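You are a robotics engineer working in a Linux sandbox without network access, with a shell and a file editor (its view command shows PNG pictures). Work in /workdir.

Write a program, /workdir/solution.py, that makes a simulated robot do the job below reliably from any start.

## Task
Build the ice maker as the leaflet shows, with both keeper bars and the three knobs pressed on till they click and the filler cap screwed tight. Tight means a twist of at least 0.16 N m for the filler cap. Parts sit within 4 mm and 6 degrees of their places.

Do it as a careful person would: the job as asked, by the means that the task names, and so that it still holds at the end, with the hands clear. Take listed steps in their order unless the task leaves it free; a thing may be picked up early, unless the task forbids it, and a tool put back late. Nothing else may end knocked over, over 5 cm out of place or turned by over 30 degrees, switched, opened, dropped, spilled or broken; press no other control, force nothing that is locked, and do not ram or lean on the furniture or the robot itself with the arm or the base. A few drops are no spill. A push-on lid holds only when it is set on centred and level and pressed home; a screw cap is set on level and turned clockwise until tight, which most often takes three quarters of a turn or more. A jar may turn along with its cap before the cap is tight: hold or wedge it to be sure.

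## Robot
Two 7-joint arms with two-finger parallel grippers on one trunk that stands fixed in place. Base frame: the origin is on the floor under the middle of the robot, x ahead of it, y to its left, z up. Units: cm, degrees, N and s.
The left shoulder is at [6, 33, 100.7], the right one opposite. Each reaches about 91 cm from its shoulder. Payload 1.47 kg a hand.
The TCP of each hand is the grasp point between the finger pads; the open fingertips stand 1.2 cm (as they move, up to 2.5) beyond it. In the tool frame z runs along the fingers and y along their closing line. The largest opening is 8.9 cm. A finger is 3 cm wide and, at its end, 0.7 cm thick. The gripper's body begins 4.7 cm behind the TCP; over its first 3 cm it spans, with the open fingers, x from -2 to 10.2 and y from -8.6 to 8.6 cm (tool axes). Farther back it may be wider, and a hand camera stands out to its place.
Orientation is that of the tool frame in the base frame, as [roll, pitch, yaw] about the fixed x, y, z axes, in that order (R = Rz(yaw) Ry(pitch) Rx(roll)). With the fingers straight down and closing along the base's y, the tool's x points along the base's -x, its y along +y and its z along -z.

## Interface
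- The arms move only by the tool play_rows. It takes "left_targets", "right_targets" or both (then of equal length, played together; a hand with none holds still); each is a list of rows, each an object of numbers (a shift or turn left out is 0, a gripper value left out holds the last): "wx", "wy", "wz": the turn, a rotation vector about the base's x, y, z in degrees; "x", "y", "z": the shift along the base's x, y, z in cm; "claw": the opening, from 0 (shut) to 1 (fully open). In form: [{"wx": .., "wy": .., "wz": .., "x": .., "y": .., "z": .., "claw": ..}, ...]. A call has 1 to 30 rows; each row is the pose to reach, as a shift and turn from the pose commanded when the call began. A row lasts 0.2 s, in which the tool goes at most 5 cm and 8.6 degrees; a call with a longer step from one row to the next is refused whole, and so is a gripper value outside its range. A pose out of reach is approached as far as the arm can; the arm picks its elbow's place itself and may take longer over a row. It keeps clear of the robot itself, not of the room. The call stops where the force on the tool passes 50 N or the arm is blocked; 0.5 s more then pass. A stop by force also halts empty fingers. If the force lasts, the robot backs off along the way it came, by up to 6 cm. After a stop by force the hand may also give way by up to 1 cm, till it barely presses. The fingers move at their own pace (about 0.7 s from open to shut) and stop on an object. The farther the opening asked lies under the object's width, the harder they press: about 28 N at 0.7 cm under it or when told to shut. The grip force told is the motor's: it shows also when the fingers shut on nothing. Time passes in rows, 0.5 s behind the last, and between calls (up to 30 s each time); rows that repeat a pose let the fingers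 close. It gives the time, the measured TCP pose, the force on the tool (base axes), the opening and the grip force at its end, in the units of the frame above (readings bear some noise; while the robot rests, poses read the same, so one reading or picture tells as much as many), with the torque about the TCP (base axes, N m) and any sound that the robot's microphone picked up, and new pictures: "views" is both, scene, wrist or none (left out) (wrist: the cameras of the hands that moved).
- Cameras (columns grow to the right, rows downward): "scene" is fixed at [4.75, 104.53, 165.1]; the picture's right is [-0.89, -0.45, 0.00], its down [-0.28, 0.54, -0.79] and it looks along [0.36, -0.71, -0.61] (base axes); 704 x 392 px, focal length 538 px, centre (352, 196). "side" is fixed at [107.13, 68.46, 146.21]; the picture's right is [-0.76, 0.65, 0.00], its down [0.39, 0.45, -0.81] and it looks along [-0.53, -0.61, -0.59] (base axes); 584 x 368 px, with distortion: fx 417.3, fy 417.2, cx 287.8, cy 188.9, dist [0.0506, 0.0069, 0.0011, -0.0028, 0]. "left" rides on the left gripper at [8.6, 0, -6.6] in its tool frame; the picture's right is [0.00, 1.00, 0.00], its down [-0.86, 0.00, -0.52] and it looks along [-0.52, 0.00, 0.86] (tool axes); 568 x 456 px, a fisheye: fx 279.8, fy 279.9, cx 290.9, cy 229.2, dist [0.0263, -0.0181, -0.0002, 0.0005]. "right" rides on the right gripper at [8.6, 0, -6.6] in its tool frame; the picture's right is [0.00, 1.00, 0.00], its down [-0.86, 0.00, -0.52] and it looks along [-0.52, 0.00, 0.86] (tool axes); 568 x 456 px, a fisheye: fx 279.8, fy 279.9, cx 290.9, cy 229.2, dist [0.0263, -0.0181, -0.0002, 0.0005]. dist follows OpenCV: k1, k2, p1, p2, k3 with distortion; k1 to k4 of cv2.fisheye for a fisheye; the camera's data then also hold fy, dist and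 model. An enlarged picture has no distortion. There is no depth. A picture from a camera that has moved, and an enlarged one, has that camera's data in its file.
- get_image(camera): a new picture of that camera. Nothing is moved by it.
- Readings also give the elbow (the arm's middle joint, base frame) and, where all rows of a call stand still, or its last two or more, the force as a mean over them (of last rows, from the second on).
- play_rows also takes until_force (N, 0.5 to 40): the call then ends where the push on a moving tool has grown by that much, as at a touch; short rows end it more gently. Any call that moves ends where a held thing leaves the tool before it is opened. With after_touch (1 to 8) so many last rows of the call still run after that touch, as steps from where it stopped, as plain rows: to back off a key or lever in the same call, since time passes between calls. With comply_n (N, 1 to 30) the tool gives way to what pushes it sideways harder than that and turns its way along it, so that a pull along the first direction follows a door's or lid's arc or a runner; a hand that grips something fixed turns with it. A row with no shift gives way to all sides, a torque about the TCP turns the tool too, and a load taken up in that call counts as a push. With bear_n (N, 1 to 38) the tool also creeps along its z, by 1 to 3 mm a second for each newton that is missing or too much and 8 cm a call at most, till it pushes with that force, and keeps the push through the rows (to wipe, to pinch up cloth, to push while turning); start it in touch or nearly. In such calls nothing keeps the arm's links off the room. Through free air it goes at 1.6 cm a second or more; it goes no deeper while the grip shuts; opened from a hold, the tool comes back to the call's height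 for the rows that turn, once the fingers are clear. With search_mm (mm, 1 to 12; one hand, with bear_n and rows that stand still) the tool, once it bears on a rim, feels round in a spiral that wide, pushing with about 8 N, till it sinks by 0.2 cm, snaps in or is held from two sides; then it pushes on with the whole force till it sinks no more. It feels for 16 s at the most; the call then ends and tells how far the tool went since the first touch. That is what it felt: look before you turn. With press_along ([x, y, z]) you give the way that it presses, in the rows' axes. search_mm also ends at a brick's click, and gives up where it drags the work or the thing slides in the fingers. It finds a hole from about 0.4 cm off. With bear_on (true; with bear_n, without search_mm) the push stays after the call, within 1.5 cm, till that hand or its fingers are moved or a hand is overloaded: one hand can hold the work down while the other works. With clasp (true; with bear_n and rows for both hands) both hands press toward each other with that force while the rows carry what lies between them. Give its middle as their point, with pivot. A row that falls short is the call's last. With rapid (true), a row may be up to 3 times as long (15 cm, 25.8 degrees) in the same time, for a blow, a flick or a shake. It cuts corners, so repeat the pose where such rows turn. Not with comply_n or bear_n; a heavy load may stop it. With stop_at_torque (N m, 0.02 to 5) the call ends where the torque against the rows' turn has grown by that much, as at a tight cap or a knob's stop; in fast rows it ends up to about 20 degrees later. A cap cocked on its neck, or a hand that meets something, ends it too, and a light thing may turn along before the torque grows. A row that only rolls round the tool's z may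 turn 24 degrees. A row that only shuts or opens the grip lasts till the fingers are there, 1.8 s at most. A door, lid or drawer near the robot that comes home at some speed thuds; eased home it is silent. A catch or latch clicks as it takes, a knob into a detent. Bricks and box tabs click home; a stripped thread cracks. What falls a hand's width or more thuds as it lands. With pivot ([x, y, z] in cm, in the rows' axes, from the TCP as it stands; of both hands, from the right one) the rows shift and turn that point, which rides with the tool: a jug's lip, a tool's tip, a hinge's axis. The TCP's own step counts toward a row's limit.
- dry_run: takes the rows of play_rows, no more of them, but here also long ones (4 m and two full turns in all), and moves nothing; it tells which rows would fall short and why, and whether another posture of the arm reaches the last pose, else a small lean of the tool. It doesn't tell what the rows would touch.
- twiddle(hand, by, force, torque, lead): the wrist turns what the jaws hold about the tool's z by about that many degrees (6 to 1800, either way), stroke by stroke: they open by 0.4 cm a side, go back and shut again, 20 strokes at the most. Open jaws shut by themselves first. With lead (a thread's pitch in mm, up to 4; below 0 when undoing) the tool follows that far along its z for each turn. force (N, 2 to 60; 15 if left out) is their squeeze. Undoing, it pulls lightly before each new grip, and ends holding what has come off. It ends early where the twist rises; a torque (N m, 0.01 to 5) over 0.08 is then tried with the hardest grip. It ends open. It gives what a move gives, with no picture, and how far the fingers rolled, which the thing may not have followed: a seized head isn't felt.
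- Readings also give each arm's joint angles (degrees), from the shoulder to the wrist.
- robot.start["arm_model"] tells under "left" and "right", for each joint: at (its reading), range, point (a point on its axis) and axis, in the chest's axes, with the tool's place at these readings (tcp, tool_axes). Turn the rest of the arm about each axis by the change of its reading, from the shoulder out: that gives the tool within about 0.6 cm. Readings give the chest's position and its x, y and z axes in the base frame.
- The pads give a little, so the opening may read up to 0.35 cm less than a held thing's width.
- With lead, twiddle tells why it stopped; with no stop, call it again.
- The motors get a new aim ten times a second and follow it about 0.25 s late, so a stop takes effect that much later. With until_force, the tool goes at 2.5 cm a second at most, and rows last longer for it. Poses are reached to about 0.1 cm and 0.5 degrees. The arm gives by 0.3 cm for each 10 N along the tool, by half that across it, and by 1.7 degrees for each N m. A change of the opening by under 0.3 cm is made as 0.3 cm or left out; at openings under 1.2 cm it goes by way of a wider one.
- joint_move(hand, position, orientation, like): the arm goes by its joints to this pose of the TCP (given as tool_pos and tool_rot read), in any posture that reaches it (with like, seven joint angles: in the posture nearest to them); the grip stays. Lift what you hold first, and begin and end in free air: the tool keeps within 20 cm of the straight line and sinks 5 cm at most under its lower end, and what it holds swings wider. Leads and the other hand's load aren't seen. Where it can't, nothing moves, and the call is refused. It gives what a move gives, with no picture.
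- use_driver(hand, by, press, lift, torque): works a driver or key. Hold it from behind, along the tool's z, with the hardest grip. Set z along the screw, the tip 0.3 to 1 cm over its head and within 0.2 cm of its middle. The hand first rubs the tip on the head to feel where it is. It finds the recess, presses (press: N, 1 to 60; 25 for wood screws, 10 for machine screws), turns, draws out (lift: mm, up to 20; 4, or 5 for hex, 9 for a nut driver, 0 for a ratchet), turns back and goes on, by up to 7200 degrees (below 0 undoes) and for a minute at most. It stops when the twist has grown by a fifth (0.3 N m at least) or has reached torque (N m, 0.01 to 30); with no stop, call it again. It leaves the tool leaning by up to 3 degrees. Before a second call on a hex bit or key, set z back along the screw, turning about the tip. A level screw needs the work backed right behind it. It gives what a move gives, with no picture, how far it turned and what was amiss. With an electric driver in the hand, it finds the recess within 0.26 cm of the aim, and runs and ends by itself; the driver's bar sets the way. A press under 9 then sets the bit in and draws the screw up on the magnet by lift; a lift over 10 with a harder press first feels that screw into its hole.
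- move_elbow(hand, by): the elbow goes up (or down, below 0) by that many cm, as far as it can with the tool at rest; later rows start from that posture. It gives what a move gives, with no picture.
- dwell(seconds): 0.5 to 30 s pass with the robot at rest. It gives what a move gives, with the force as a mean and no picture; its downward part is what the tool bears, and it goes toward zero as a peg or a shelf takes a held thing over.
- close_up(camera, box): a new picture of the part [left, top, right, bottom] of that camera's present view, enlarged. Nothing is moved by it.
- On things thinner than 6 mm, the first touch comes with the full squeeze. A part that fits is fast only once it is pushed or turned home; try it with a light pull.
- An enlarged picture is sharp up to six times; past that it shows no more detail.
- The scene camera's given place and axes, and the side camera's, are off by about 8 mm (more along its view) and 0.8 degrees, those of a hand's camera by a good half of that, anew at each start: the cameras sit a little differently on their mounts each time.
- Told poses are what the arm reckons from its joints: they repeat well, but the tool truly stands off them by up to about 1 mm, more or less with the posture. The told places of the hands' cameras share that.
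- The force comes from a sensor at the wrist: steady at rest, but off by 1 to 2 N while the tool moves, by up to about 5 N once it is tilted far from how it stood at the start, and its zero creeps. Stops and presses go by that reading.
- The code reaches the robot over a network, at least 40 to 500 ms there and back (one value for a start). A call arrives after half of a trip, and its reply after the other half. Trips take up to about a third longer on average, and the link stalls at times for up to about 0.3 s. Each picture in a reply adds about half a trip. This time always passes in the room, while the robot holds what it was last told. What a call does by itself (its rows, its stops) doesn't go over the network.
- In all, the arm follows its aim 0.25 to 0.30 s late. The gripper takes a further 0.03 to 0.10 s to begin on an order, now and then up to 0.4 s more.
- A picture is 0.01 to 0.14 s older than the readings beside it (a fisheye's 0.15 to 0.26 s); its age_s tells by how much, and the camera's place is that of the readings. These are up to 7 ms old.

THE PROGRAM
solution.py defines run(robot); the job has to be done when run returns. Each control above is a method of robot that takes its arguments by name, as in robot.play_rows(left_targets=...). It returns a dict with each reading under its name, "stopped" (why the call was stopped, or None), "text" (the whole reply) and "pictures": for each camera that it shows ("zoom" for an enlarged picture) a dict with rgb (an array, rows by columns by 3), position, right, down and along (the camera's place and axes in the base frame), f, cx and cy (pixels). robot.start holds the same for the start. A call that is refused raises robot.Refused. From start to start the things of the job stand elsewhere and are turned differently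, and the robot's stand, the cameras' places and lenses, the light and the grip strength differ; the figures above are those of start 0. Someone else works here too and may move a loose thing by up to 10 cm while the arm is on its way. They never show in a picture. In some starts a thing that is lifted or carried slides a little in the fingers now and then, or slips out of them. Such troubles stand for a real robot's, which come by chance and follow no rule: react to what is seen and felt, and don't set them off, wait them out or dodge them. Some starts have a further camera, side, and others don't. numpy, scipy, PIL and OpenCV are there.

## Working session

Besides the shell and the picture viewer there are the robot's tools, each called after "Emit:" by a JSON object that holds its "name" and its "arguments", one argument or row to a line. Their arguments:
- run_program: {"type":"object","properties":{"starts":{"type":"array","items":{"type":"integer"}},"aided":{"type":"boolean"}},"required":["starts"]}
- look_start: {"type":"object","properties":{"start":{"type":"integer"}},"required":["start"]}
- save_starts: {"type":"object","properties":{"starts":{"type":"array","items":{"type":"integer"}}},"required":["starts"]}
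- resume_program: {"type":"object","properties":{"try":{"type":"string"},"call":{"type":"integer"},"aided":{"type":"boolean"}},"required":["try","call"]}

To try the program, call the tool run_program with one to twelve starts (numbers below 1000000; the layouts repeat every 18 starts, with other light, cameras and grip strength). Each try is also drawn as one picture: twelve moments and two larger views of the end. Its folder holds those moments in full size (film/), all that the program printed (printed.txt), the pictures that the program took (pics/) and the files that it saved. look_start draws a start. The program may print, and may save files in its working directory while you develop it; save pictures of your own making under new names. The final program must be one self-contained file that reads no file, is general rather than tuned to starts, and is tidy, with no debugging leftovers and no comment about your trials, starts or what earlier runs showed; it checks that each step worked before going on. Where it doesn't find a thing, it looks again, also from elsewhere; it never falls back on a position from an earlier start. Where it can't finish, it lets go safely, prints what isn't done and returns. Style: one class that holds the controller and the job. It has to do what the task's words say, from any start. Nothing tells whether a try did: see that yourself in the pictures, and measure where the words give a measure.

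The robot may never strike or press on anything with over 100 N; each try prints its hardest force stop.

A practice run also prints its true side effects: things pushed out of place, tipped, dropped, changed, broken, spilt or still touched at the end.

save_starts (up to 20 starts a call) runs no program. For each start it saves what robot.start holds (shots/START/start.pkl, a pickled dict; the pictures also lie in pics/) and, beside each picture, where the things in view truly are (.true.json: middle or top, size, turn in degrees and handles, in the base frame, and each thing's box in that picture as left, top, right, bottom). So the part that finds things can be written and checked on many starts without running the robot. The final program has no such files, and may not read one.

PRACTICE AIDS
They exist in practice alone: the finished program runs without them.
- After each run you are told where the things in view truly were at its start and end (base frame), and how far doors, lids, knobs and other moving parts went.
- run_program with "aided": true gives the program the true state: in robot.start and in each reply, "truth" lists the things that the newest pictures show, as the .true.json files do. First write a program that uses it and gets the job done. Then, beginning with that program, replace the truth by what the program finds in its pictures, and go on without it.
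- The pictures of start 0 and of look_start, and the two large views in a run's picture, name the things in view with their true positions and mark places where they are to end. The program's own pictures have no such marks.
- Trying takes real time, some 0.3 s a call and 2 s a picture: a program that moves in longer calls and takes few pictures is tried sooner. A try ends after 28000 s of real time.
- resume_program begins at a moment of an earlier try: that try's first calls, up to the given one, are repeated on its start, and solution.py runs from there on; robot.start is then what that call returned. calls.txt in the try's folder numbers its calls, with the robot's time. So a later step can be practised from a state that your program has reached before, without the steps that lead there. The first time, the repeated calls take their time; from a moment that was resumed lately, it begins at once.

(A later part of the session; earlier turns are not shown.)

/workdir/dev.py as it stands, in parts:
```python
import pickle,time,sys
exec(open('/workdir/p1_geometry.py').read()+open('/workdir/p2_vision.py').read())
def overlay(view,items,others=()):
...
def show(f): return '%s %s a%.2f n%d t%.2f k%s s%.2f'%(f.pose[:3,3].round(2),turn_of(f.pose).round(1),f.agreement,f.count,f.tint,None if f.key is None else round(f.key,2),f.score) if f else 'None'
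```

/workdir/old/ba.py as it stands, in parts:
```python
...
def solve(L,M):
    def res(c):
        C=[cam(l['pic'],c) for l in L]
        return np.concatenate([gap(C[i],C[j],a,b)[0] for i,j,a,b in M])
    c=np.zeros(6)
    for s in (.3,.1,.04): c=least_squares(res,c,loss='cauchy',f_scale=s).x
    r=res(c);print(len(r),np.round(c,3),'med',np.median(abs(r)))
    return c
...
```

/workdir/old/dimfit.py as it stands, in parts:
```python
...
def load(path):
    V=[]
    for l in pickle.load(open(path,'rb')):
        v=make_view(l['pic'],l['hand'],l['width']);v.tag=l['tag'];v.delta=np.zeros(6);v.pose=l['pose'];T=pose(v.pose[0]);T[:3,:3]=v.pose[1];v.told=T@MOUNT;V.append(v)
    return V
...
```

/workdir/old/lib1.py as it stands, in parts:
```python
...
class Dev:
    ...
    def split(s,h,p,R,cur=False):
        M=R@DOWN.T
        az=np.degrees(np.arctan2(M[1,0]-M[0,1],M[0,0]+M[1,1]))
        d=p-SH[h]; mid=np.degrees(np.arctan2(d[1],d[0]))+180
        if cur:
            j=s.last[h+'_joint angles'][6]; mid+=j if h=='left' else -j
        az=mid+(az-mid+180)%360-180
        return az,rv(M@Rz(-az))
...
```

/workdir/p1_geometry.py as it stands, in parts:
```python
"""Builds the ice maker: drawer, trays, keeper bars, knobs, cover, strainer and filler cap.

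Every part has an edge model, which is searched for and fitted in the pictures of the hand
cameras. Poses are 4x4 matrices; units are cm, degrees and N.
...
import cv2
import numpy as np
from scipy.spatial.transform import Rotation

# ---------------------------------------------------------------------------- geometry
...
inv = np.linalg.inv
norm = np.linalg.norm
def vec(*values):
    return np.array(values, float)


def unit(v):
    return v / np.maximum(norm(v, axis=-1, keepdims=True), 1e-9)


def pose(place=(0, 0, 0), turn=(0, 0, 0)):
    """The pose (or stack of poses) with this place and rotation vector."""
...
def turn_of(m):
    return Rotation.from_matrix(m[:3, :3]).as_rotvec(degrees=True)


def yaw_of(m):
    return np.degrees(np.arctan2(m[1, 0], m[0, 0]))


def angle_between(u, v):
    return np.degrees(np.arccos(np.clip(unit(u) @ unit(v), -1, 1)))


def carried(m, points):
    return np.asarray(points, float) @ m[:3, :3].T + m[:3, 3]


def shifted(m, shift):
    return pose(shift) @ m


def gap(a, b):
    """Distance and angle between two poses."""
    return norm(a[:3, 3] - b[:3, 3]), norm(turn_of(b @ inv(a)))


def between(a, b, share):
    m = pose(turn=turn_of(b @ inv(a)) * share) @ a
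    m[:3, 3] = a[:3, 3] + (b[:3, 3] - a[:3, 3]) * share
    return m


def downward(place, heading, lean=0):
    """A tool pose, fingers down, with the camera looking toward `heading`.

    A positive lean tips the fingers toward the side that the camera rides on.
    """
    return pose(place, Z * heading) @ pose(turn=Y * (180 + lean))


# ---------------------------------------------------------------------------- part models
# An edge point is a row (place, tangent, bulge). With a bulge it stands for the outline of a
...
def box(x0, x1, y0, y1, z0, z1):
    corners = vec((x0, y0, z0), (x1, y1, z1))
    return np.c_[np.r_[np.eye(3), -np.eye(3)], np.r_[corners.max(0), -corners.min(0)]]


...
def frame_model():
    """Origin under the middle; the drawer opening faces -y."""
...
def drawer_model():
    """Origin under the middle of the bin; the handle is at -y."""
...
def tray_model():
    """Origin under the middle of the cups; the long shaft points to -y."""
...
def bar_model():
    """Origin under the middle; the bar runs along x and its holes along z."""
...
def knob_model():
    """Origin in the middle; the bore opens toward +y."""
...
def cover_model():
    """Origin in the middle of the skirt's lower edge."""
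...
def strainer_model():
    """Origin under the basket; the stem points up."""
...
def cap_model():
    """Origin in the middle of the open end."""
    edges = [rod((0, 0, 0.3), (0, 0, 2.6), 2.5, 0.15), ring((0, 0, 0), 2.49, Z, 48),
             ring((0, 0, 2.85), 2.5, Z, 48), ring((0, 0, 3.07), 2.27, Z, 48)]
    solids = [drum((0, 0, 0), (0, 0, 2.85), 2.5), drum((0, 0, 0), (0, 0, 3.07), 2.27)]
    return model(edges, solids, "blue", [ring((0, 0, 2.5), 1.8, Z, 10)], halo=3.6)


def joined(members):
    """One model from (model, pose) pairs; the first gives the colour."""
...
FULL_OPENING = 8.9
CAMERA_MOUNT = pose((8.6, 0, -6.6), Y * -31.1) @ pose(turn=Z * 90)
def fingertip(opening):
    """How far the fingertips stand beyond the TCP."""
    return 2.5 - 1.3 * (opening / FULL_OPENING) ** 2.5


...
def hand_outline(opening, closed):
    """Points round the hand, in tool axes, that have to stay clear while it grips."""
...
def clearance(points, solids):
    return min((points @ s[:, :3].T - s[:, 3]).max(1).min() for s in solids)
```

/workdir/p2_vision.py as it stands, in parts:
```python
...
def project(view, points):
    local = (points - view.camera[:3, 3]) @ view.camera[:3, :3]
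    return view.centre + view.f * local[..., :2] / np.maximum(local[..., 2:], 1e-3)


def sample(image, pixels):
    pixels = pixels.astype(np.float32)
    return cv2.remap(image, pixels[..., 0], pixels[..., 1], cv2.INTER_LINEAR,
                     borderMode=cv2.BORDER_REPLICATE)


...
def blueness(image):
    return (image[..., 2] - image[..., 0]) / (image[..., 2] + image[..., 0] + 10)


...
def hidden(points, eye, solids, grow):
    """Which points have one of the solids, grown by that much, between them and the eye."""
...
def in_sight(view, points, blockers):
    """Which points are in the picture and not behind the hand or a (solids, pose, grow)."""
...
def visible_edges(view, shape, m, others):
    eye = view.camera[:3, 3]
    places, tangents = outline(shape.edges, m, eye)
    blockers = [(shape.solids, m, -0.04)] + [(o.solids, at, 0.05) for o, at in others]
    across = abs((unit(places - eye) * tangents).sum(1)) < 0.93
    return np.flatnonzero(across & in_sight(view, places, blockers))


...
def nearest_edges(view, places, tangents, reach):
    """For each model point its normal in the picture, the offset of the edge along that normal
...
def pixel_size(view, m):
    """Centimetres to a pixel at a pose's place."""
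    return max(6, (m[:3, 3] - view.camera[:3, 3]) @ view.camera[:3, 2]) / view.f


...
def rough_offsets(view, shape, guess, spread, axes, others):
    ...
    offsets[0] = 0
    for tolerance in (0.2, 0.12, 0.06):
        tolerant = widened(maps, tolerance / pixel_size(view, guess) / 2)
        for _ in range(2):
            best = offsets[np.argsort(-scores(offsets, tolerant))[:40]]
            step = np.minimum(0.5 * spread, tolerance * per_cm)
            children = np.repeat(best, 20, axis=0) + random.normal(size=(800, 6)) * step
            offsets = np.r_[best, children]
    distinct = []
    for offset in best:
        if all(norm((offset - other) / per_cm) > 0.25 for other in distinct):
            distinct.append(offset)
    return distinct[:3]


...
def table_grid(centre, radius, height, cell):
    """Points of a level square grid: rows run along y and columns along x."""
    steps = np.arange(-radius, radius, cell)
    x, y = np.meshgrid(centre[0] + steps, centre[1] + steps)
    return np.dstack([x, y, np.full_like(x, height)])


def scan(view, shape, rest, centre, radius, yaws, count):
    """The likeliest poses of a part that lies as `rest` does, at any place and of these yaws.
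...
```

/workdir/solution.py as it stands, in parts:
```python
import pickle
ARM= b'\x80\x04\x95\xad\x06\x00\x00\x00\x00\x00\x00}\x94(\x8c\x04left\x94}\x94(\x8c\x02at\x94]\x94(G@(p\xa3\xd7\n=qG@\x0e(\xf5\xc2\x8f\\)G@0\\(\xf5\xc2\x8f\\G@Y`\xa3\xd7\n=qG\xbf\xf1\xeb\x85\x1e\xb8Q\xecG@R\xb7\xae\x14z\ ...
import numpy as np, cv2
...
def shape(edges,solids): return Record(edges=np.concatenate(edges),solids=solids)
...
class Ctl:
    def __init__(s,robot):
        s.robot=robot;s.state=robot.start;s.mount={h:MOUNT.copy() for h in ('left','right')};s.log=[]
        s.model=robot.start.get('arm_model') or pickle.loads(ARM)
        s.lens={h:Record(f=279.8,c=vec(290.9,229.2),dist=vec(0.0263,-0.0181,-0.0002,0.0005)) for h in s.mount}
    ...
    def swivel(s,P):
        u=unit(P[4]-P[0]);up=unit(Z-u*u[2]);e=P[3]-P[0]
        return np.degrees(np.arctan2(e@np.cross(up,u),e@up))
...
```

```bash
cd /workdir; sed -n 18,45p old/e5.py | cut -c1-250; echo ------; sed -n 1,16p old/e6.py | cut -c1-250; echo -----; sed -n 24,52p old/e8.py | cut -c1-250; grep -h -A12 "^turn" runs/011*/printed.txt | cut -c1-220 | head -24
```

```text
    D=pose((40.588,43.54,74.8),Z*98.07);G=upright((0,-7.15,3.6),0)
    c.swing(h,moved(D@G,Z*15));c.grip(h,4)
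    c.slide(h,moved(D@G,Z*3));c.slide(h,D@G,until_force=8);c.grip(h,0)
    c.shift(h,Z*4,step=1,hold=3)
    v=c.look(h,D[:3,3]+Z*6,14);D1=c.refine([v],DRAWER,moved(D,Z*4),sig=(1,1,1,5,5,5),tag='helddrawer')
    held=inv(c.tool(h))@D1
    c.shift(h,Z*10)
    c.swing(h,F2@pose((0,-15.2,15))@inv(held))
    v=c.look(h,F2[:3,3]+Z*6,15);F2=c.refine([v],FRAME,F2,reaches=(20,16,12,8,5,3,2),tag='frame')
    c.slide(h,F2@pose((0,-15.2,2))@inv(held))
    v=c.look(h,apply(F2,(0,-12,4)),18);D1=c.refine([v],DRAWER,c.tool(h)@held,sig=(1,1,1,5,5,5),tag='helddrawer');held=inv(c.tool(h))@D1
    F2=c.refine([v],FRAME,F2,tag='frame')
    c.settle(h,F2@pose((0,-14.4,.7))@inv(held))
    c.slide(h,F2@pose((0,-9,.7))@inv(held),step=.5,until_force=5)
    c.slide(h,F2@pose((0,-5.5,.7))@inv(held),step=.5,until_force=5)
    c.look(h,apply(F2,(0,-8,4)),18);robot.get_image(camera='side')
    c.slide(h,F2@pose((0,-5.5,.42))@inv(held),step=.2,until_force=3)
    c.grip(h,3);c.shift(h,Z*12);c.grip(h,8.9)
    P=lambda y:F2@upright((0,y-2.1,3.3),270,35)
    c.swing(h,moved(P(-14.5),Z*12));c.slide(h,P(-14.5))
    c.look(h,apply(F2,(0,-8,4)),14)
    c.slide(h,P(-8),step=.5,until_force=6);c.slide(h,P(-6.3),step=.2,until_force=6,hold=3)
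    v=c.look(h,apply(F2,(0,-3,4)),14);robot.get_image(camera='side')
    c.slide(h,P(-10));c.shift(h,Z*14)
    v=c.look(h,apply(F2,(0,-3,4)),14);F2=c.refine([v],FRAME,F2,tag='frame');c.refine([v],DRAWER,F2@pose((0,0,.4)),others=[(FRAME,F2)],tag='drawer')
    c.save()
------
def run(robot):
    c=start1(robot);h='left'
    F=pose((54.5,8.8,74),Z*-91)
    P=lambda y:F@upright((0,y-2.1,3.3),270,35)
    c.slide(h,P(-11));c.slide(h,P(-6.0),step=.3,until_force=6,hold=3);c.slide(h,P(-9));c.shift(h,Z*14)
    v=c.look(h,apply(F,(0,0,6)),14);F=c.refine([v],FRAME,F,reaches=(20,16,12,8,5,3,2),tag='frame');D=c.refine([v],DRAWER,F@pose((0,0,.5)),others=[(FRAME,F)],tag='drawer');print('rel',(inv(F)@D)[:3,3])
    tru(c,'frame');tru(c,'drawer')
    G=upright((0,6.3,8.7),0)
    c.swing(h,moved(F@G,Z*10));c.grip(h,4.5)
    c.slide(h,F@G,until_force=8);c.grip(h,0);c.shift(h,Z*1.5,step=.5,hold=3)
    F=pose((46,11,74),Z*0)
    c.slide(h,moved(F@G,Z*1.5),turn=5,hold=2);c.slide(h,moved(F@G,Z*-.2),step=.3,until_force=5)
    c.grip(h,4.5);c.shift(h,Z*12);c.swing(h,upright((45,40,100),180));tru(c,'frame');tru(c,'drawer')
    h='right'
    for k,(y,x) in enumerate(((-9.2,6.6),(-18,0),(-26.8,-6.6))):
        T=pose((59.2,y,74.8),Z*-90);G=upright((0,0,4.8),270)
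-----
        v=c.look(h,apply(F,(3,y,10)),12);F=multi(c,v,merge(A),F,'asm');B=c.refine([v],BAR,F@S,sig=(.3,.3,.5,3,3,3),reaches=(5,3,2),others=[(FRAME,F)],tag='bar');print('bar rel',(inv(F)@B)[:3,3],rotvec(inv(F)@B))
        c.shift(h,Z*6)
    tru(c,'bar');tru(c,'frame');print('F',F.round(4).tolist());print('MARK')
    for k,(y,x) in enumerate(((-6.2,6.6),(-11.8,0),(-17.4,-6.6))):
        K=pose((36.2,y,76.15),Z*-90);G=upright((0,-.4,1.55),270)
        c.swing(h,moved(K@G,Z*20));c.grip(h,4.2);c.slide(h,moved(K@G,Z*5))
        v=c.look(h,K[:3,3],4);K=c.refine([v],KNOB,K,sig=(1,1,.3,2,2,5),tag='knob')
        c.slide(h,K@G,step=.5,until_force=6);c.grip(h,0);held=inv(c.tool(h))@K;c.shift(h,Z*7)
        S=pose((x,-9.15-1.1,8.25))
        c.slide(h,F@pose((0,-2.5,0))@S@inv(held))
        v=c.look(h,apply(c.tool(h)@held,(0,0,0)),3);K=c.refine([v],KNOB,c.tool(h)@held,sig=(.05,.3,.3,3,.3,.3),tag='heldknob');held=inv(c.tool(h))@K;print('held',held[:3,3],rotvec(held))
        v=c.look(h,apply(F,(x,-6,9)),7);F=multi(c,v,merge(A),F,'asm',others=[(KNOB,K)],r=.5)
        P=lambda d:F@upright((x,7+d,9.2),270,0)@pose(w=Y*-20)
        P=lambda d:F@upright((x*.9,8.2+d,9.0),270,-20)
        if k==0: c.swing('left',moved(P(3),Z*14));c.grip('left',4)
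        c.slide('left',P(1.5));c.slide('left',P(-.5),step=.2,until_force=1.5,tag='backstop');robot.get_image(camera='side')
        v=c.look(h,apply(F,(x,-6,9)),7);F=multi(c,v,merge(A),F,'asm',others=[(KNOB,K)],r=.5)
        c.slide(h,F@pose((0,-.4,0))@S@inv(held));c.slide(h,F@pose((0,2.5,0))@S@inv(held),step=.2,until_force=5);print('knob rel',(inv(F)@c.tool(h)@held)[:3,3])
        for n in (12,20,28,35):
            r=c.slide(h,hold=8,bear_n=n,press_along=F[:3,1].tolist(),tag='bear%d'%n);print('knob rel',(inv(F)@c.tool(h)@held)[:3,3]);c.say('left')
            if 'heard' in r['text']: break
        c.grip(h,4.2);c.slide('left',P(2));c.shift(h,(0,-1,7))
        v=c.look(h,apply(F,(x,-7,9)),7);F=multi(c,v,merge(A),F,'asm',r=.5);K=c.refine([v],KNOB,F@S@pose((0,1.6,0)),sig=(.1,.5,.1,1,1,1),others=[(merge(A),F)],tag='knob');print('knob rel',(inv(F)@K)[:3,3])
        c.shift(h,Z*8)
    tru(c,'knob');tru(c,'frame');print('F',F.round(4).tolist())
    c.save()
turn 9.7 right [46.66, 10.48, 90.59] [179.3, -0.5, 52.3] F [-0.6, -1.4, 8.3] T [-0.03, 0.24, -0.03] w 4.92 27.4 t 496.1 
cap rel [0.02625765 0.0137988  3.56813834]
turn 54.1 right [46.75, 10.54, 90.53] [179.3, -0.7, 4.6] F [-2.2, -4.1, 10.3] T [0.14, 0.04, -0.02] w 4.92 27.6 t 498.4 
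cap rel [0.10934076 0.067614   3.50784966]
turn 98.4 right [46.75, 10.49, 90.48] [179.5, -0.6, -43.3] F [-0.5, -1.2, 9.0] T [-0.07, -0.11, 0.02] w 4.92 27.5 t 500.7 
cap rel [0.09345207 0.02782643 3.45781347]
turn 142.8 right [46.7, 10.45, 90.44] [179.6, -0.1, -91.4] F [-2.9, -2.6, 9.7] T [-0.13, 0.05, 0.02] w 4.92 27.5 t 503.2 
cap rel [0.04261279 0.02005158 3.41807831]
turn 176.6 right [46.69, 10.5, 90.35] [179.4, 0.3, -139.5] F [-2.0, -1.6, 8.4] T [-0.15, 0.0, 0.04] w 4.92 27.2 t 505.5 
cap rel [0.05869934 0.08807784 3.32832416]
TRUTH [('filler cap', [46.7, 10.5, 89.1], 52.0, 0)]
TRUTH [('ice maker cover', [46.7, 10.5, 86.2], 0.0, 0)]
twiddle right [46.63, 10.62, 90.28] [-179.7, 1.1, -67.4] F [-0.2, 0.1, -0.4] T [-0.02, -0.03, 0.0] w 7.32 0.0 t 544.9 ['fingers rolled: 291.0', 'strokes: 4', 'stopped: the twist at the wrist rose to the torque asked for'
rce: [-0.25, -0.05, -0.31]
right_torque: [-0.02, -0.03, 0.0]
right_gripper_width: 7.32
right_grasp_force: 0.0
right_joint angles: [54.3, 27.1, -9.3, 91.8, 5.9, 60.8, 110.6]
right_elbow: [17.2, -18.89, 124.4]
chest position: [0.01, 0.0, 100.7]
chest axes: [[1.0, 0.0, 0.0], [0.0, 1.0, 0.0], [0.0, 0.0, 1.0]]
```

```bash
cd /workdir; cat > p3_job.py <<'E'
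# ---------------------------------------------------------------------------- the parts

def grips(place, headings, width, leans=(0, 12, 24)):
    """Tool poses in a part's axes. A lean adds reach and leaves the fingertips where they are."""
    tip = fingertip(width)
    return [downward(vec(*place) + Z * (1.5 * np.sin(np.radians(lean)) - tip), heading, lean)
            @ pose(-tip * Z) for lean in leans for heading in headings]


def part(name, shape, hand, grips, opening, width, twins=(0,), rest=0.6, aim=(0, 0, 7), back=0):
    """`opening` and `width` are the jaws' before and in the grip, `twins` the yaws at which the
    part is the same, `rest` its origin's height where it lies. It is aimed from `aim` off its
    seat, and `back` farther from the camera, so that both show."""
    corners = shape.edges[:, :3].min(0), shape.edges[:, :3].max(0)
    radius = norm(corners[1] - corners[0]) / 2 + shape.edges[:, 6].max()
    is_round = len(twins) > 2
    step = 360 if is_round else 3 if radius > 5 else 15
    return Record(name=name, shape=shape, hand=hand, grips=grips, opening=opening, width=width,
                  twins=twins, rest=rest, aim=vec(*aim), back=back, radius=radius,
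                  middle=(corners[0] + corners[1]) / 2, is_round=is_round,
                  yaws=range(0, 360 // len(twins), step))


ANY_YAW = range(0, 360, 30)
FRAME = part("frame", frame_model(), "left",
             grips((0, 6.3, 8.7), (0, 180), 1.4) + grips((0, -6.3, 8.7), (0, 180), 1.4),
             4.5, 1.4, rest=0)
DRAWER = part("drawer", drawer_model(), "left", grips((0, -7.15, 3.6), (0, 180), 1.7, (0, 12)),
              4.0, 1.68, aim=(0, -15.4, 0.9))
TRAY = part("tray", tray_model(), "right", grips((0, 0, 4.8), (270, 90), 0.4),
            2.5, 0.4, aim=(0, 0, 6), back=2)
BAR = part("keeper bar", bar_model(), "right", grips((0, 0, 2.75), (180,), 1.4),
           2.8, 1.4, (0, 180), aim=(0, 0, 3.6))
KNOB = part("knob", knob_model(), "right", grips((0, -0.4, 1.55), (270,), 2.7, (0,)),
            4.2, 2.68, rest=2.0, aim=(0, -3.6, 0))
COVER = part("cover", cover_model(), "left", grips((0, 0, 4.5), (270, 90), 4.2),
             6.5, 4.2, (0, 180), back=6)
STRAINER = part("strainer", strainer_model(), "right", grips((0, 0, 4.3), (210,), 1.0, (0,)),
                3.0, 1.0, ANY_YAW, back=4)
CAP = part("filler cap", cap_model(), "right", grips((0, 0, 2.9), (280,), 4.9, (0,)),
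           7.5, 4.92, ANY_YAW, back=4)

COLUMNS = (6.6, 0, -6.6)
SEATS = {  # in the frame's axes
    DRAWER.name: [pose((0, 0, 0.5))],
    TRAY.name: [pose((x, 0, 6.55)) for x in COLUMNS],
    BAR.name: [pose((0, y, 9.2)) for y in (6.3, -6.3)],
    KNOB.name: [pose((x, -8.7, 8.33)) for x in COLUMNS],
    COVER.name: [pose((0, 0, 10.2))],
    STRAINER.name: [pose((0, 0, 12.6))],
    CAP.name: [pose((0, 0, 13.15))],
}
FRAME_BULK = [box(-10.6, 10.6, -9.8, 7, 0, 12)]
TABLE_HEIGHT = 74.0
CAP_TORQUE = 0.25  # N m, with a margin over what counts as tight
CELL = 0.5  # of the map of the table

ARMS = {  # `swivel` keeps the elbow up and off the wall; `posture` starts the search for joints
    "left": Record(shoulder=vec(6, 33, 0), swivel=15, posture=(-50, 15, 50, 110, -10, 70, 0),
                   park=downward((38, 42, 104), 180)),
    "right": Record(shoulder=vec(6, -33, 0), swivel=28, posture=(-100, -28, 110, 110, 28, 65, 0),
                    park=downward((38, -30, 104), 180)),
}


def rectangle(x0, x1, y0, y1):
    """Points about a centimetre apart that fill a rectangle on the table."""
    xs, ys = (np.linspace(a, b, round(b - a) + 1) for a, b in ((x0, x1), (y0, y1)))
    return vec(*[(x, y, 0) for x in xs for y in ys])


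def away_from_camera(tool):
    return -unit(tool[:3, 0] * (1, 1, 0))


# ---------------------------------------------------------------------------- the job

class IceMakerJob:
    """Drives the two arms through the steps of the leaflet."""

    def __init__(self, robot):
        self.robot = robot
        self.state = robot.start
        self.mounts = dict.fromkeys(ARMS, CAMERA_MOUNT)
        self.table = TABLE_HEIGHT
        self.wood = None  # the blueness below which a pixel shows the table
        self.grid = table_grid((55, 5), 50, self.table, CELL)
        self.seen = np.zeros(self.grid.shape[:2], bool)
        self.bare = self.seen.copy()
        self.edge = None  # x of the table's near edge
        self.frame = None
        self.built = []  # (part, seat)
        self.loose = []  # records of part, pose and score
        self.held = None  # record of part, pose in the tool, and where it was taken
        self.way_out = None  # (hand, tool pose) to go back to after a setback

    # ------------------------------------------------------------------------ kinematics

    def tool(self, hand):
        m = pose(self.state[f"{hand}_tool_pos"])
        m[:3, :3] = Rotation.from_euler("xyz", self.state[f"{hand}_tool_rot"], True).as_matrix()
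        return m

    def opening(self, hand):
        return self.state[f"{hand}_gripper_width"]

    def chain(self, hand, angles):
        """The joints' places and axes, and the tool's pose, at these joint angles."""
        arm = self.robot.start["arm_model"][hand]
        m, places, axes = pose(self.state["chest position"]), [], []
        for at, point, axis, angle in zip(arm["at"], arm["point"], arm["axis"], angles):
            places.append(carried(m, point))
            axes.append(m[:3, :3] @ axis)
            m = m @ pose(point, unit(vec(*axis)) * (angle - at)) @ pose(-vec(*point))
        tool = pose(arm["tcp"])
        tool[:3, :3] = np.transpose(arm["tool_axes"])
        return np.array(places), np.array(axes), m @ tool

    def joints_for(self, hand, goal):
        """Joint angles that reach a tool pose with some room to spare, or None."""
        angles = vec(*ARMS[hand].posture)
        for _ in range(60):
            places, axes, tool = self.chain(hand, angles)
            turn = turn_of(goal @ inv(tool))
            if abs(turn @ axes[6]) > 20:
                angles[6] = (angles[6] + turn @ axes[6] + 180) % 360 - 180
                continue
            miss = np.r_[goal[:3, 3] - tool[:3, 3], 30 * np.radians(turn),
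                         10 * (np.radians(ARMS[hand].swivel) - swivel(places))]
            if abs(miss).max() < 0.05:
                angles[6] = (angles[6] + 180) % 360 - 180
                low, high = np.transpose(self.robot.start["arm_model"][hand]["range"])
                usable = (angles > low + 6).all() and (angles < high - 6).all() and angles[3] > 22
                return angles if usable else None
            nudged = [places + 1e-4 * np.cross(axis, places - place) * (np.arange(7) > j)[:, None]
                      for j, (place, axis) in enumerate(zip(places, axes))]
            jacobian = np.r_[np.cross(axes, tool[:3, 3] - places).T, 30 * axes.T,
                             [[1e5 * (swivel(p) - swivel(places)) for p in nudged]]]
            step = np.degrees(np.linalg.solve(jacobian.T @ jacobian + 0.5 * np.eye(7),
                                              jacobian.T @ miss))
            angles += step * min(1, 15 / abs(step).max())
        return None

    def reaches(self, hand, *goals):
        return all(self.joints_for(hand, goal) is not None for goal in goals)

    def within_reach(self, hand, goal):
        """The pose, drawn toward the shoulder as far as needed, and the joint angles for it."""
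        inward = unit((ARMS[hand].shoulder - goal[:3, 3]) * (1, 1, 0))
        for distance in range(0, 20, 2):
            angles = self.joints_for(hand, shifted(goal, inward * distance))
            if angles is not None:
                return shifted(goal, inward * distance), angles
        raise RuntimeError("out of reach")

    # ------------------------------------------------------------------------ motion

    def move(self, hand, *goals, pace=3.0, spin=6.5, rest=1, opening=None, **options):
        """Goes straight through these tool poses; tells whether something stopped it.

        `pace` and `spin` are the longest shift and turn of a row; `rest` rows stand at the end.
        """
        path, last = [], self.tool(hand)
        for goal in goals:
            distance, angle = gap(last, goal)
            n = int(max(distance / pace, angle / spin)) + 1
            path += [between(last, goal, k / n) for k in range(1, n + 1)]
            last = goal
        path += [last] * rest
        while path:
            start, rows = self.tool(hand), []
            while path and len(rows) < 30 and gap(start, path[0])[1] < 170:
                m = path.pop(0)
                step = np.r_[m[:3, 3] - start[:3, 3], turn_of(m @ inv(start))]
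                rows.append(dict(zip(("x", "y", "z", "wx", "wy", "wz"), step.tolist())))
            if opening is not None:
                rows[0]["claw"] = opening / FULL_OPENING
            self.state = self.robot.play_rows(**{f"{hand}_targets": rows}, **options)
            if self.state["stopped"]:
                return True
        return False

    def go(self, hand, *goals, **options):
        """A move that must arrive."""
        if self.move(hand, *goals, **options):
            raise RuntimeError(self.state["stopped"])
        if gap(self.tool(hand), goals[-1])[0] > 0.6:
            raise RuntimeError("the arm fell short")

    def settle(self, hand, goal):
        for _ in range(3):
            distance, angle = gap(self.tool(hand), goal)
            if distance > 0.04 or angle > 0.25:
                self.go(hand, goal)

    def set_opening(self, hand, opening):
        self.state = self.robot.play_rows(**{f"{hand}_targets": [{"claw": opening / FULL_OPENING}]})

    def fly(self, hand, goal, opening=None):
        """Takes the empty hand to a pose: straight if near, else through the free air above."""
        distance, angle = gap(self.tool(hand), goal)
        if distance > 8 or angle > 30:
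            ceiling = self.table + 24
            if self.tool(hand)[2, 3] < ceiling - 1:
                start = self.tool(hand)
                self.move(hand, shifted(start, Z * min(6, ceiling - start[2, 3])),
                          self.within_reach(hand, raised_to(start, ceiling))[0], pace=4, rest=0)
            above, angles = self.within_reach(hand, raised_to(goal, ceiling))
            self.state = self.robot.joint_move(
                hand=hand, position=above[:3, 3].tolist(), like=angles.tolist(),
                orientation=Rotation.from_matrix(above[:3, :3]).as_euler("xyz", True).tolist())
        self.go(hand, goal, pace=4, opening=opening)

    def park(self, hand):
        if gap(self.tool(hand), ARMS[hand].park)[0] > 2:
            self.fly(hand, ARMS[hand].park)

    def heard_click(self):
        return any(line.startswith("heard") and ("snap" in line or "click" in line)
                   for line in self.state["text"].splitlines())

    # ------------------------------------------------------------------------ looking

    def look(self, hand, centre, radius):
        """An enlarged picture from the hand's camera of a ball round a point."""
        lens = self.robot.start["pictures"][hand]
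        tool = self.tool(hand)
        ray = carried(inv(tool @ self.mounts[hand]), centre)
        pixel = vec(lens["cx"], lens["cy"]) \
            + lens["f"] * np.radians(angle_between(ray, Z)) * unit(ray[:2])
        half = np.clip(lens["f"] * np.arctan(radius / norm(ray)), 48, 200)
        size = vec(*lens["rgb"].shape[1::-1])
        corners = np.r_[np.clip(pixel - half, 0, size - 96), np.clip(pixel + half, 96, size)]
        reply = self.robot.close_up(camera=hand, box=corners.astype(int).tolist())
        return make_view(reply["pictures"]["zoom"], tool, self.mounts[hand], self.opening(hand))

    def overview(self, hand, x, y, height=44):
        """A wide picture from above a place on the table."""
        self.park("left" if hand == "right" else "right")
        tool = downward((x, y, self.table + height), 180, 20) @ pose(-CAMERA_MOUNT[:3, 3])
        self.fly(hand, self.within_reach(hand, tool)[0], FULL_OPENING)
        return self.look(hand, vec(x, y, self.table), 0.7 * height)

    def hover(self, part, at, grasp):
        """A close picture of a part, from above the pose in which it is gripped."""
        self.fly(part.hand, shifted(grasp, 7 * Z + 3 * away_from_camera(grasp)), part.opening)
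        return self.look(part.hand, carried(at, part.middle), part.radius + 2.5)

    def assembly(self):
        return joined([(FRAME.shape, np.eye(4))]
                      + [(p.shape, seat) for p, seat in self.built if p is not DRAWER])

    def in_the_way(self):
        return [] if self.frame is None else [(self.assembly(), self.frame)]

    def measure(self, view, part, guess, others=()):
        """The best fit of a part that lies about at the guess, if it is a plausible one."""
        tilt = 8 if part.is_round else 2
        spread, yaws = (0.5, 0.5, 0.4, tilt, tilt, 3), (0,)
        if part is KNOB:
            spread, yaws = (0.4, 0.4, 0.4, 2, 0.1, 15), range(0, 360, 45)
        if part is TRAY:
            yaws = (0, 180)
        guesses = [guess @ pose(turn=Z * yaw) for yaw in yaws]
        fits = [fit(view, part.shape, m, spread, others, m) for m in guesses]
        best = max(filter(None, fits), key=lambda found: found.score, default=None)
        if best and best.agreement > 0.5 and (best.tint > 0.55 or part is DRAWER):
            return best
        return None

    def spot(self, view, part, count):
        """Records of the likeliest parts of a kind that lie anywhere in a picture."""
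        height, width = view.image.shape[:2]
        ray = view.camera[:3, :3] @ np.r_[(vec(width, height) / 2 - view.centre) / view.f, 1]
        depth = (self.table - view.camera[2, 3]) / ray[2]
        centre, radius = view.camera[:3, 3] + ray * depth, min(36, 0.6 * depth * width / view.f)
        others = [] if part is FRAME else self.in_the_way()
        guesses = scan(view, part.shape, pose(Z * (self.table + part.rest)), centre, radius,
                       part.yaws, count + 3)
        fits = filter(None, (self.measure(view, part, guess, others) for guess in guesses))
        return distinct([Record(part=part, pose=found.pose, score=found.score + (found.key or 0) / 10)
                         for found in fits])[:count]

    def missing(self, part):
        return len(SEATS[part.name]) - sum(p is part for p, _ in self.built)

    def take_note(self, view, part):
        """Adds what a picture shows of a kind of part to the list of loose things."""
        count = self.missing(part)
        known = [thing for thing in self.loose if thing.part is part]
        self.loose = [thing for thing in self.loose if thing.part is not part] \
            + distinct(known + self.spot(view, part, count))[:count]

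    def sweep(self, hand, near):
        """Wide pictures of the whole bench, beginning near a place."""
        yield self.overview(hand, *near[:2], height=32)
        ys = (-28, -12, 4) if hand == "right" else (6, 24, 42)
        places = [vec(self.edge + x, y) for x in (10, 26) for y in ys]
        for place in sorted(places, key=lambda place: norm(place - near[:2])):
            yield self.overview(hand, *place, height=36)

    def track(self, view, others=(), spread=0.5):
        """Updates the frame's pose from a picture; tells whether it showed where expected."""
        found = fit(view, self.assembly(), self.frame, (spread, spread, 0.04, 0.1, 0.1, 4 * spread),
                    others)
        if not found or found.agreement < 0.55 or found.count < 60:
            return False
        self.frame = pose((*found.pose[:2, 3], self.table), Z * yaw_of(found.pose))
        return True

    def find_frame(self, hand):
        """Looks for the frame, with all that is in it, round its last place."""
        last = self.frame
        for view in self.sweep(hand, last[:3, 3]):
            yaws = yaw_of(last) + np.arange(-87, 90, 3)
            for self.frame in [last, *scan(view, self.assembly(), pose(Z * self.table),
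                                           last[:2, 3], 25, yaws, 3)]:
                if self.track(view) and self.track(view):
                    return
        self.frame = last
        raise RuntimeError("the frame is not to be seen")

    def calibrate(self, hand, angles):
        """Finds how the camera sits on the hand, from views of the frame at these (heading, lean).

        This also gives the frame's pose and the table's height. Returns the views.
        """
        shots = []
        for heading, lean in angles:
            target = carried(self.frame, 6 * Z)
            tool = downward(target, heading, lean) @ pose(-CAMERA_MOUNT[:3, 3])
            tool = shifted(tool, -26 * (tool @ CAMERA_MOUNT)[:3, 2])
            self.fly(hand, self.within_reach(hand, tool)[0], FULL_OPENING)
            view = self.look(hand, target, 15)
            found = fit(view, FRAME.shape, self.frame, (0.7, 0.7, 0.6, 1, 1, 2))
            if found and found.agreement > 0.6:
                shots.append((view, found))
        if len(shots) < 3:
            raise RuntimeError("too few views of the frame")
        table_doubt = 0.3 if self.table == TABLE_HEIGHT else 0.03

        def misses(values):
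            error, frame = pose(values[:3], values[3:6]), pose(values[6:9], Z * values[9])
            rows = [values[:6] / 0.5, [(values[8] - self.table) / table_doubt]]
            for view, found in shots:
                m = view.camera @ inv(error) @ inv(view.camera) @ frame
                miss = np.r_[m[:3, 3] - found.pose[:3, 3], turn_of(m @ inv(found.pose))]
                rows.append(np.linalg.cholesky(found.certainty).T @ miss)
            return np.concatenate(rows)

        best = least_squares(misses, np.r_[np.zeros(6), self.frame[:3, 3], yaw_of(self.frame)])
        if best.cost > 40 * len(shots):
            raise RuntimeError("the views of the frame disagree")
        self.mounts[hand] = self.mounts[hand] @ pose(best.x[:3], best.x[3:6])
        self.frame, self.table = pose(best.x[6:9], Z * best.x[9]), best.x[8]
        return [view for view, _ in shots]

    # ------------------------------------------------------------------------ the table

    def shows_table(self, view, points):
        return blueness(sample(view.image, project(view, points)[None])[0]) < self.wood

    def chart(self, view):
        """Enters in the map where a picture shows bare table."""
        points = self.grid.reshape(-1, 3)
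        seen = in_sight(view, points, [(FRAME.shape.solids + FRAME_BULK[:0], self.frame, 0.8)])
        bare = blueness(sample(view.image, project(view, self.grid))) < self.wood
        self.seen |= seen.reshape(bare.shape)
        self.bare |= seen.reshape(bare.shape) & bare

    def covered(self, m, hx, hy):
        """The cells of the map under a rectangle of these half sizes."""
        return (abs(carried(inv(m), self.grid)[..., :2]) < (hx, hy)).all(2)

    def room_map(self, bare):
        """For each cell the distance to the nearest obstacle; below zero within one."""
        free = cv2.medianBlur((bare | (self.grid[..., 0] < self.edge + 1.5)).astype(np.uint8), 3)
        outside, inside = (cv2.distanceTransform(cells, cv2.DIST_L2, 3) for cells in (free, 1 - free))
        return CELL * (outside - inside)

    def room_at(self, room, points):
        cells = np.round((points[..., :2] - self.grid[0, 0, :2]) / CELL).astype(int)
        cells = cells.clip(0, len(room) - 1)
        return room[cells[..., 1], cells[..., 0]].min(-1)

    def free_place(self, yaw, wish, front):
        """A pose for the frame on bare table near a wished place, with room `front` cm ahead."""
        drawers = [self.covered(thing.pose, 11, 9) for thing in self.loose if thing.part is DRAWER]
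        taken = np.any([np.zeros_like(self.bare), *drawers], axis=0)
        now, later = self.room_map(self.bare & ~taken), self.room_map(self.bare | taken)
        best, places = None, vec(*wish, self.table) + rectangle(-2, 14, -16, 16)
        for turn in (0, -8, 8, -16, 16):
            spin = pose(turn=Z * (yaw + turn))
            under = self.room_at(now, places[:, None] + carried(spin, rectangle(-10.6, 10.6, -7, 7)))
            ahead = self.room_at(later, places[:, None]
                                 + carried(spin, rectangle(-10.2, 10.2, -7 - front, -7)))
            cost = 20 * np.maximum(0, 1.5 - under) + 3 * np.maximum(0, 1.5 - ahead) \
                + abs(places[:, :2] - wish) @ (0.5, 0.1) + abs(turn) / 8
            if best is None or cost.min() < best[0]:
                best = cost.min(), under[cost.argmin()], shifted(spin, places[cost.argmin()])
        if best[1] < 0.4:
            raise RuntimeError("no room for the frame")
        return best[2]

    def faces_right(self, views):
        """Whether the drawer opening is on the side it is taken to be: the table shows through."""
        flipped, votes = self.frame @ pose(turn=Z * 180), 0
        for view in views:
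            for sign, m, other in ((1, self.frame, flipped), (-1, flipped, self.frame)):
                points = carried(m, rectangle(-8, 8, -11, -8))
                through = in_sight(view, points, [(FRAME.shape.solids, m, 0.4)]) \
                    & hidden(carried(inv(other), points), carried(inv(other), view.camera[:3, 3]),
                             FRAME.shape.solids[1:2], 0)
                votes += sign * (self.shows_table(view, points) - 0.3)[through].sum()
        return votes >= 0

    def survey(self):
        """Finds the frame, the free table round it and the loose parts."""
        views = []
        for x, y in ((52, 8), (62, 0), (44, 16), (56, 28), (48, -10)):
            views.append(self.overview("left", x, y))
            frames = self.spot(views[-1], FRAME, 1)
            if frames and frames[0].score > 1:
                break
        else:
            raise RuntimeError("the frame is not to be seen")
        self.frame = pose((*frames[0].pose[:2, 3], self.table), Z * yaw_of(frames[0].pose))
        self.wood = 0.62 * np.percentile(blueness(views[0].image), 15)
        self.chart(views[0])
        self.edge = self.grid[0, np.argmax(self.bare.sum(0) > 16), 0]
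        views.append(self.overview("left", self.edge + 16, self.frame[1, 3] - 14))
        views.append(self.overview("left", self.edge + 22, 34))
        for view in views:
            self.chart(view)
        self.bare |= ~self.seen & self.covered(self.frame, 18, 14) | self.covered(self.frame, 11.6, 8)
        if not self.faces_right(views):
            self.frame = self.frame @ pose(turn=Z * 180)
        for kind in (DRAWER, COVER):
            self.take_note(views[-1], kind)

    # ------------------------------------------------------------------------ handling

    def plan_grip(self, part, lying, goal):
        """The part's pose (of those that are alike) and a grip that reaches both it and the goal."""
        obstacles = [(thing.part.shape.solids, thing.pose) for thing in self.loose]
        if part is not FRAME and norm((lying - self.frame)[:2, 3]) > 11:
            obstacles.append((FRAME_BULK, self.frame))
        outline = hand_outline(part.opening, part.width)
        shoulder = ARMS[part.hand].shoulder
        options = []
        for start in (lying @ pose(turn=Z * yaw) for yaw in part.twins):
            for grip in part.grips:
                room = min([clearance(carried(inv(m) @ start @ grip, outline), solids)
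                            for solids, m in obstacles] + [0.8])
                twist = sum(angle_between(m[:2, 0], (m[:3, 3] - shoulder)[:2])
                            for m in (start @ grip, goal @ grip))
                options.append((twist / 100 + angle_between(grip[:3, 2], -Z) / 8 - 6 * room,
                                start, grip))
        for _, start, grip in sorted(options, key=lambda option: option[0]):
            if self.reaches(part.hand, *(shifted(m @ grip, Z * 7) for m in (start, goal))):
                return start, grip
        raise RuntimeError("no grip reaches")

    def examine(self, part, guess, goal):
        """Measures a loose part from close by. Returns its pose and the grip, or None."""
        lying, grip = self.plan_grip(part, guess, goal)
        for _ in range(3):
            grasp = lying @ grip
            view = self.hover(part, lying, grasp)
            found = self.measure(view, part, lying, [] if part is FRAME else self.in_the_way())
            if not found or found.agreement < 0.6 or (found.key is not None and found.key < 0.4):
                return None
            lying, grip = self.plan_grip(part, found.pose, goal)
            distance, angle = gap(grasp, lying @ grip)
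            if distance < 2.5 and angle < 35:
                break
        return lying, grip

    def locate(self, part, goal, near):
        """Finds a loose part: where it was noted, or else by looking round, first near a place."""
        views = None
        while True:
            known = [thing for thing in self.loose if thing.part is part]
            if known:
                thing = min(known, key=lambda t: norm((t.pose - self.frame)[:2, 3]) - 30 * t.score)
                self.loose = [other for other in self.loose if other is not thing]
                found = self.examine(part, thing.pose, goal)
                if found:
                    return found
                near = thing.pose[:3, 3]
                if views is not None:
                    continue
            views = views or self.sweep(part.hand, near)
            view = next(views, None)
            if view is None:
                raise RuntimeError("it is not to be seen")
            self.take_note(view, part)

    def grasp(self, part, lying, grip):
        hand, goal = part.hand, lying @ grip
        above = goal @ pose(-5 * Z)
        self.fly(hand, above, part.opening)
        self.way_out = hand, above
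        self.go(hand, goal, until_force=5)
        self.set_opening(hand, 0)
        if abs(self.opening(hand) - part.width) > 0.3:
            raise RuntimeError("the grip missed")
        self.held = Record(part=part, pose=inv(self.tool(hand)) @ lying, source=lying)
        self.way_out = None

    def holds(self):
        return self.held is not None and \
            abs(self.opening(self.held.part.hand) - self.held.part.width) < 0.3

    def held_pose(self):
        return self.tool(self.held.part.hand) @ self.held.pose

    def move_held(self, goal, **options):
        """Moves the held part straight to a pose; tells whether something stopped it."""
        stopped = self.move(self.held.part.hand, goal @ inv(self.held.pose), **options)
        if not self.holds():
            raise RuntimeError("it slipped out")
        return stopped

    def carry(self, goal, height):
        """Lifts the held part to this height and takes it over the goal, turning the way that
        the wrist allows."""
        hand, to_tool = self.held.part.hand, inv(self.held.pose)
        start = raised_to(self.held_pose(), self.table + height)
        end, angles = self.within_reach(hand, raised_to(goal, self.table + height) @ to_tool)
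        end = end @ self.held.pose
        spin = yaw_of(end @ inv(start))
        spin += 360 * round((self.state[f"{hand}_joint angles"][6] - spin - angles[6]) / 360)
        shares = np.linspace(0, 1, 2 + int(abs(spin) / 20))
        path = [spun(between(start, spun(end, -spin), share), spin * share) @ to_tool
                for share in shares]
        path[0] = self.within_reach(hand, path[0])[0]
        self.go(hand, *path, pace=2.5)

    def aim(self, seat):
        """Holds the part just off its seat, with both measured in one picture."""
        part = self.held.part
        for _ in range(4):
            if self.move_held(self.aim_pose(seat), until_force=6):
                raise RuntimeError("something is in the way")
            self.way_out = part.hand, self.tool(part.hand)
            middle = carried(self.held_pose(), part.middle), carried(self.frame @ seat, part.middle)
            view = self.look(part.hand, np.mean(middle, axis=0), max(8, part.radius + 4))
            self.measure_held(view)
            if not self.track(view, [(part.shape, self.held_pose())]):
                raise RuntimeError("the frame is not where it was")
            distance, angle = gap(self.held_pose(), self.aim_pose(seat))
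            if distance < 0.7 and angle < 3:
                return
        raise RuntimeError("the aim does not settle")

    def aim_pose(self, seat):
        part, m = self.held.part, self.frame @ seat
        shift = part.back * away_from_camera(m @ inv(self.held.pose))
        if part is BAR:
            shift = (self.frame - m)[:3, 3] * (0.4, 0.4, 0)
        return shifted(m @ pose(part.aim), shift)

    def measure_held(self, view):
        """Updates how the held part sits between the pads, along which it can slide and turn."""
        part = self.held.part
        best = None
        for scale in (1, 3):
            spread = (0.2 * scale, 0.04, 0.2 * scale, 1, 3 * scale, 0.6)
            found = fit(view, part.shape, self.held_pose(), spread, axes=view.tool @ pose(2 * Z))
            if found and (best is None or found.score > best.score + 0.05):
                best = found
        if best is None or best.agreement < 0.5:
            raise RuntimeError("it does not sit in the fingers as it should")
        self.held.pose = inv(view.tool) @ best.pose

    def lower(self, goal, force=4):
        """Lets the held part down on a pose; returns how far above it the part came to rest."""
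        self.settle(self.held.part.hand, shifted(goal, Z * 2.2) @ inv(self.held.pose))
        self.move_held(shifted(goal, -0.4 * Z), pace=0.25, until_force=force)
        return (self.held_pose() - goal)[2, 3]

    def bear(self, force, rows, **options):
        """Presses on with the held part; tells whether it clicked."""
        self.move(self.held.part.hand, rest=rows, bear_n=force, **options)
        return self.heard_click()

    def let_go(self):
        part, self.held, self.way_out = self.held.part, None, None
        self.set_opening(part.hand, part.opening)
        self.move(part.hand, self.tool(part.hand) @ pose(-4 * Z), rest=0)

    def put_back(self):
        held = self.held
        self.carry(held.source, 14)
        self.move_held(shifted(held.source, 5 * Z))
        self.move_held(shifted(held.source, -1.0 * Z), pace=0.5, until_force=4)
        self.let_go()
        self.loose.append(Record(part=held.part, pose=held.source, score=1))

    def recover(self, hand, keep):
        """Backs off after a setback. A part still held is put back unless it is to be kept."""
        if not self.holds():
            self.held = None
            self.set_opening(hand, min(FULL_OPENING, self.opening(hand) + 1.5))
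        if self.way_out:
            self.move(*self.way_out, pace=1)
        self.way_out = None
        if self.held and not keep:
            self.put_back()

    def attempts(self, hand, what, step, count=5):
        """Tries a step until it goes through."""
        for attempt in range(count):
            try:
                return step()
            except (RuntimeError, self.robot.Refused) as trouble:
                print(f"{what}: {trouble}")
                self.recover(hand, keep=attempt % 2 == 0 and attempt < count - 1)
                if not self.held:
                    self.find_frame(hand)
        raise RuntimeError(f"{what} failed {count} times")

    def check_seat(self, part, seat, grip):
        """Looks whether a part that was let go sits in its place; if not, notes it as loose."""
        view = self.hover(part, self.frame @ seat, self.frame @ seat @ grip)
        before = self.assembly()
        self.built.append((part, seat))
        self.track(view)
        found = fit(view, part.shape, self.frame @ seat, (0.25, 0.25, 0.25, 3, 3, 2),
                    [(before, self.frame)])
        if found and found.agreement > 0.5:
            distance, angle = gap(found.pose, self.frame @ seat)
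            if distance < 0.28 and angle < (3 if part.radius > 5 else 5):
                return
            self.loose.append(Record(part=part, pose=found.pose, score=2))
        self.built.pop()
        raise RuntimeError("it does not sit in its place")

    def install(self, part, seat, insert):
        """Fetches a part, has `insert` put it in its seat, and checks it."""
        near = vec(self.edge + 20, -20 if part.hand == "right" else 35)

        def step():
            if not self.held:
                self.grasp(part, *self.locate(part, self.frame @ seat @ pose(part.aim), near))
            goal = self.aim_pose(seat)
            self.carry(goal, 14 if part is not KNOB else 9)
            self.aim(seat)
            grip = inv(self.held.pose)
            insert(seat)
            if part is not DRAWER:
                self.check_seat(part, seat, grip)

        self.attempts(part.hand, part.name, step)

    # ------------------------------------------------------------------------ the steps

    def move_frame(self, goal):
        """Lifts the frame by a rail and sets it down at the goal."""
        def step():
            if not self.held:
                found = self.examine(FRAME, self.frame, goal)
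                if not found:
                    raise RuntimeError("it is not where it was")
                self.frame = found[0]
                self.grasp(FRAME, *found)
            room = self.room_map(self.bare)
            swept = [carried(between(self.frame, goal, share), rectangle(-10.6, 10.6, -8, 7))
                     for share in np.linspace(0, 1, 12)]
            turns_far = gap(self.frame, goal)[1] > 120
            self.carry(goal, 1.5 if self.room_at(room, np.concatenate(swept)) > 0.5
                       and not turns_far else 6)
            self.frame = pose((*self.held_pose()[:2, 3], self.table), Z * yaw_of(self.held_pose()))
            self.lower(goal, 5)
            self.frame = goal
            self.let_go()

        self.attempts("left", "moving the frame", step)

    def stand_frame_for_drawer(self):
        """Turns the frame's opening toward the robot, with room for the drawer in front of it."""
        for _ in range(3):
            self.move_frame(self.free_place(-90, (self.edge + 20, 10), 14))
            views = self.attempts("left", "calibrating", lambda: self.calibrate(
                "left", ((180, 31), (270, 5), (90, 45), (20, 0))))
            if self.faces_right(views):
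                return
            self.frame = self.frame @ pose(turn=Z * 180)
        raise RuntimeError("the frame's opening is not to be seen")

    def insert_drawer(self, seat):
        """Leads the drawer in as far as the hand can follow it."""
        self.settle("left", self.frame @ seat @ pose((0, -14.4, 0.25)) @ inv(self.held.pose))
        self.move_held(self.frame @ seat @ pose((0, -9.5, 0.25)), pace=0.5, until_force=5)
        self.move_held(self.frame @ seat @ pose((0, -9.5, -0.3)), pace=0.2, until_force=3)
        self.let_go()

    def push_drawer_home(self):
        """Pushes with the open fingers beside the handle until the drawer is seen to be home."""
        seat = SEATS[DRAWER.name][0]

        def pusher(depth):
            return self.frame @ downward((0, -8.7 - depth, 3.3), 270, 35)

        for _ in range(4):
            self.fly("left", shifted(pusher(9), 13 * Z), FULL_OPENING)
            view = self.look("left", carried(self.frame, (0, -6, 4)), 17)
            if not self.track(view, spread=1.2):
                raise RuntimeError("the frame is not where it was")
            fits = [fit(view, DRAWER.shape, self.frame @ pose(-depth * Y) @ seat,
                        (0.2, 0.8, 0.2, 2, 0.5, 1.5), self.in_the_way(), self.frame @ pose(-depth * Y))
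                    for depth in (0, 2.5, 5, 7.5, 10)]
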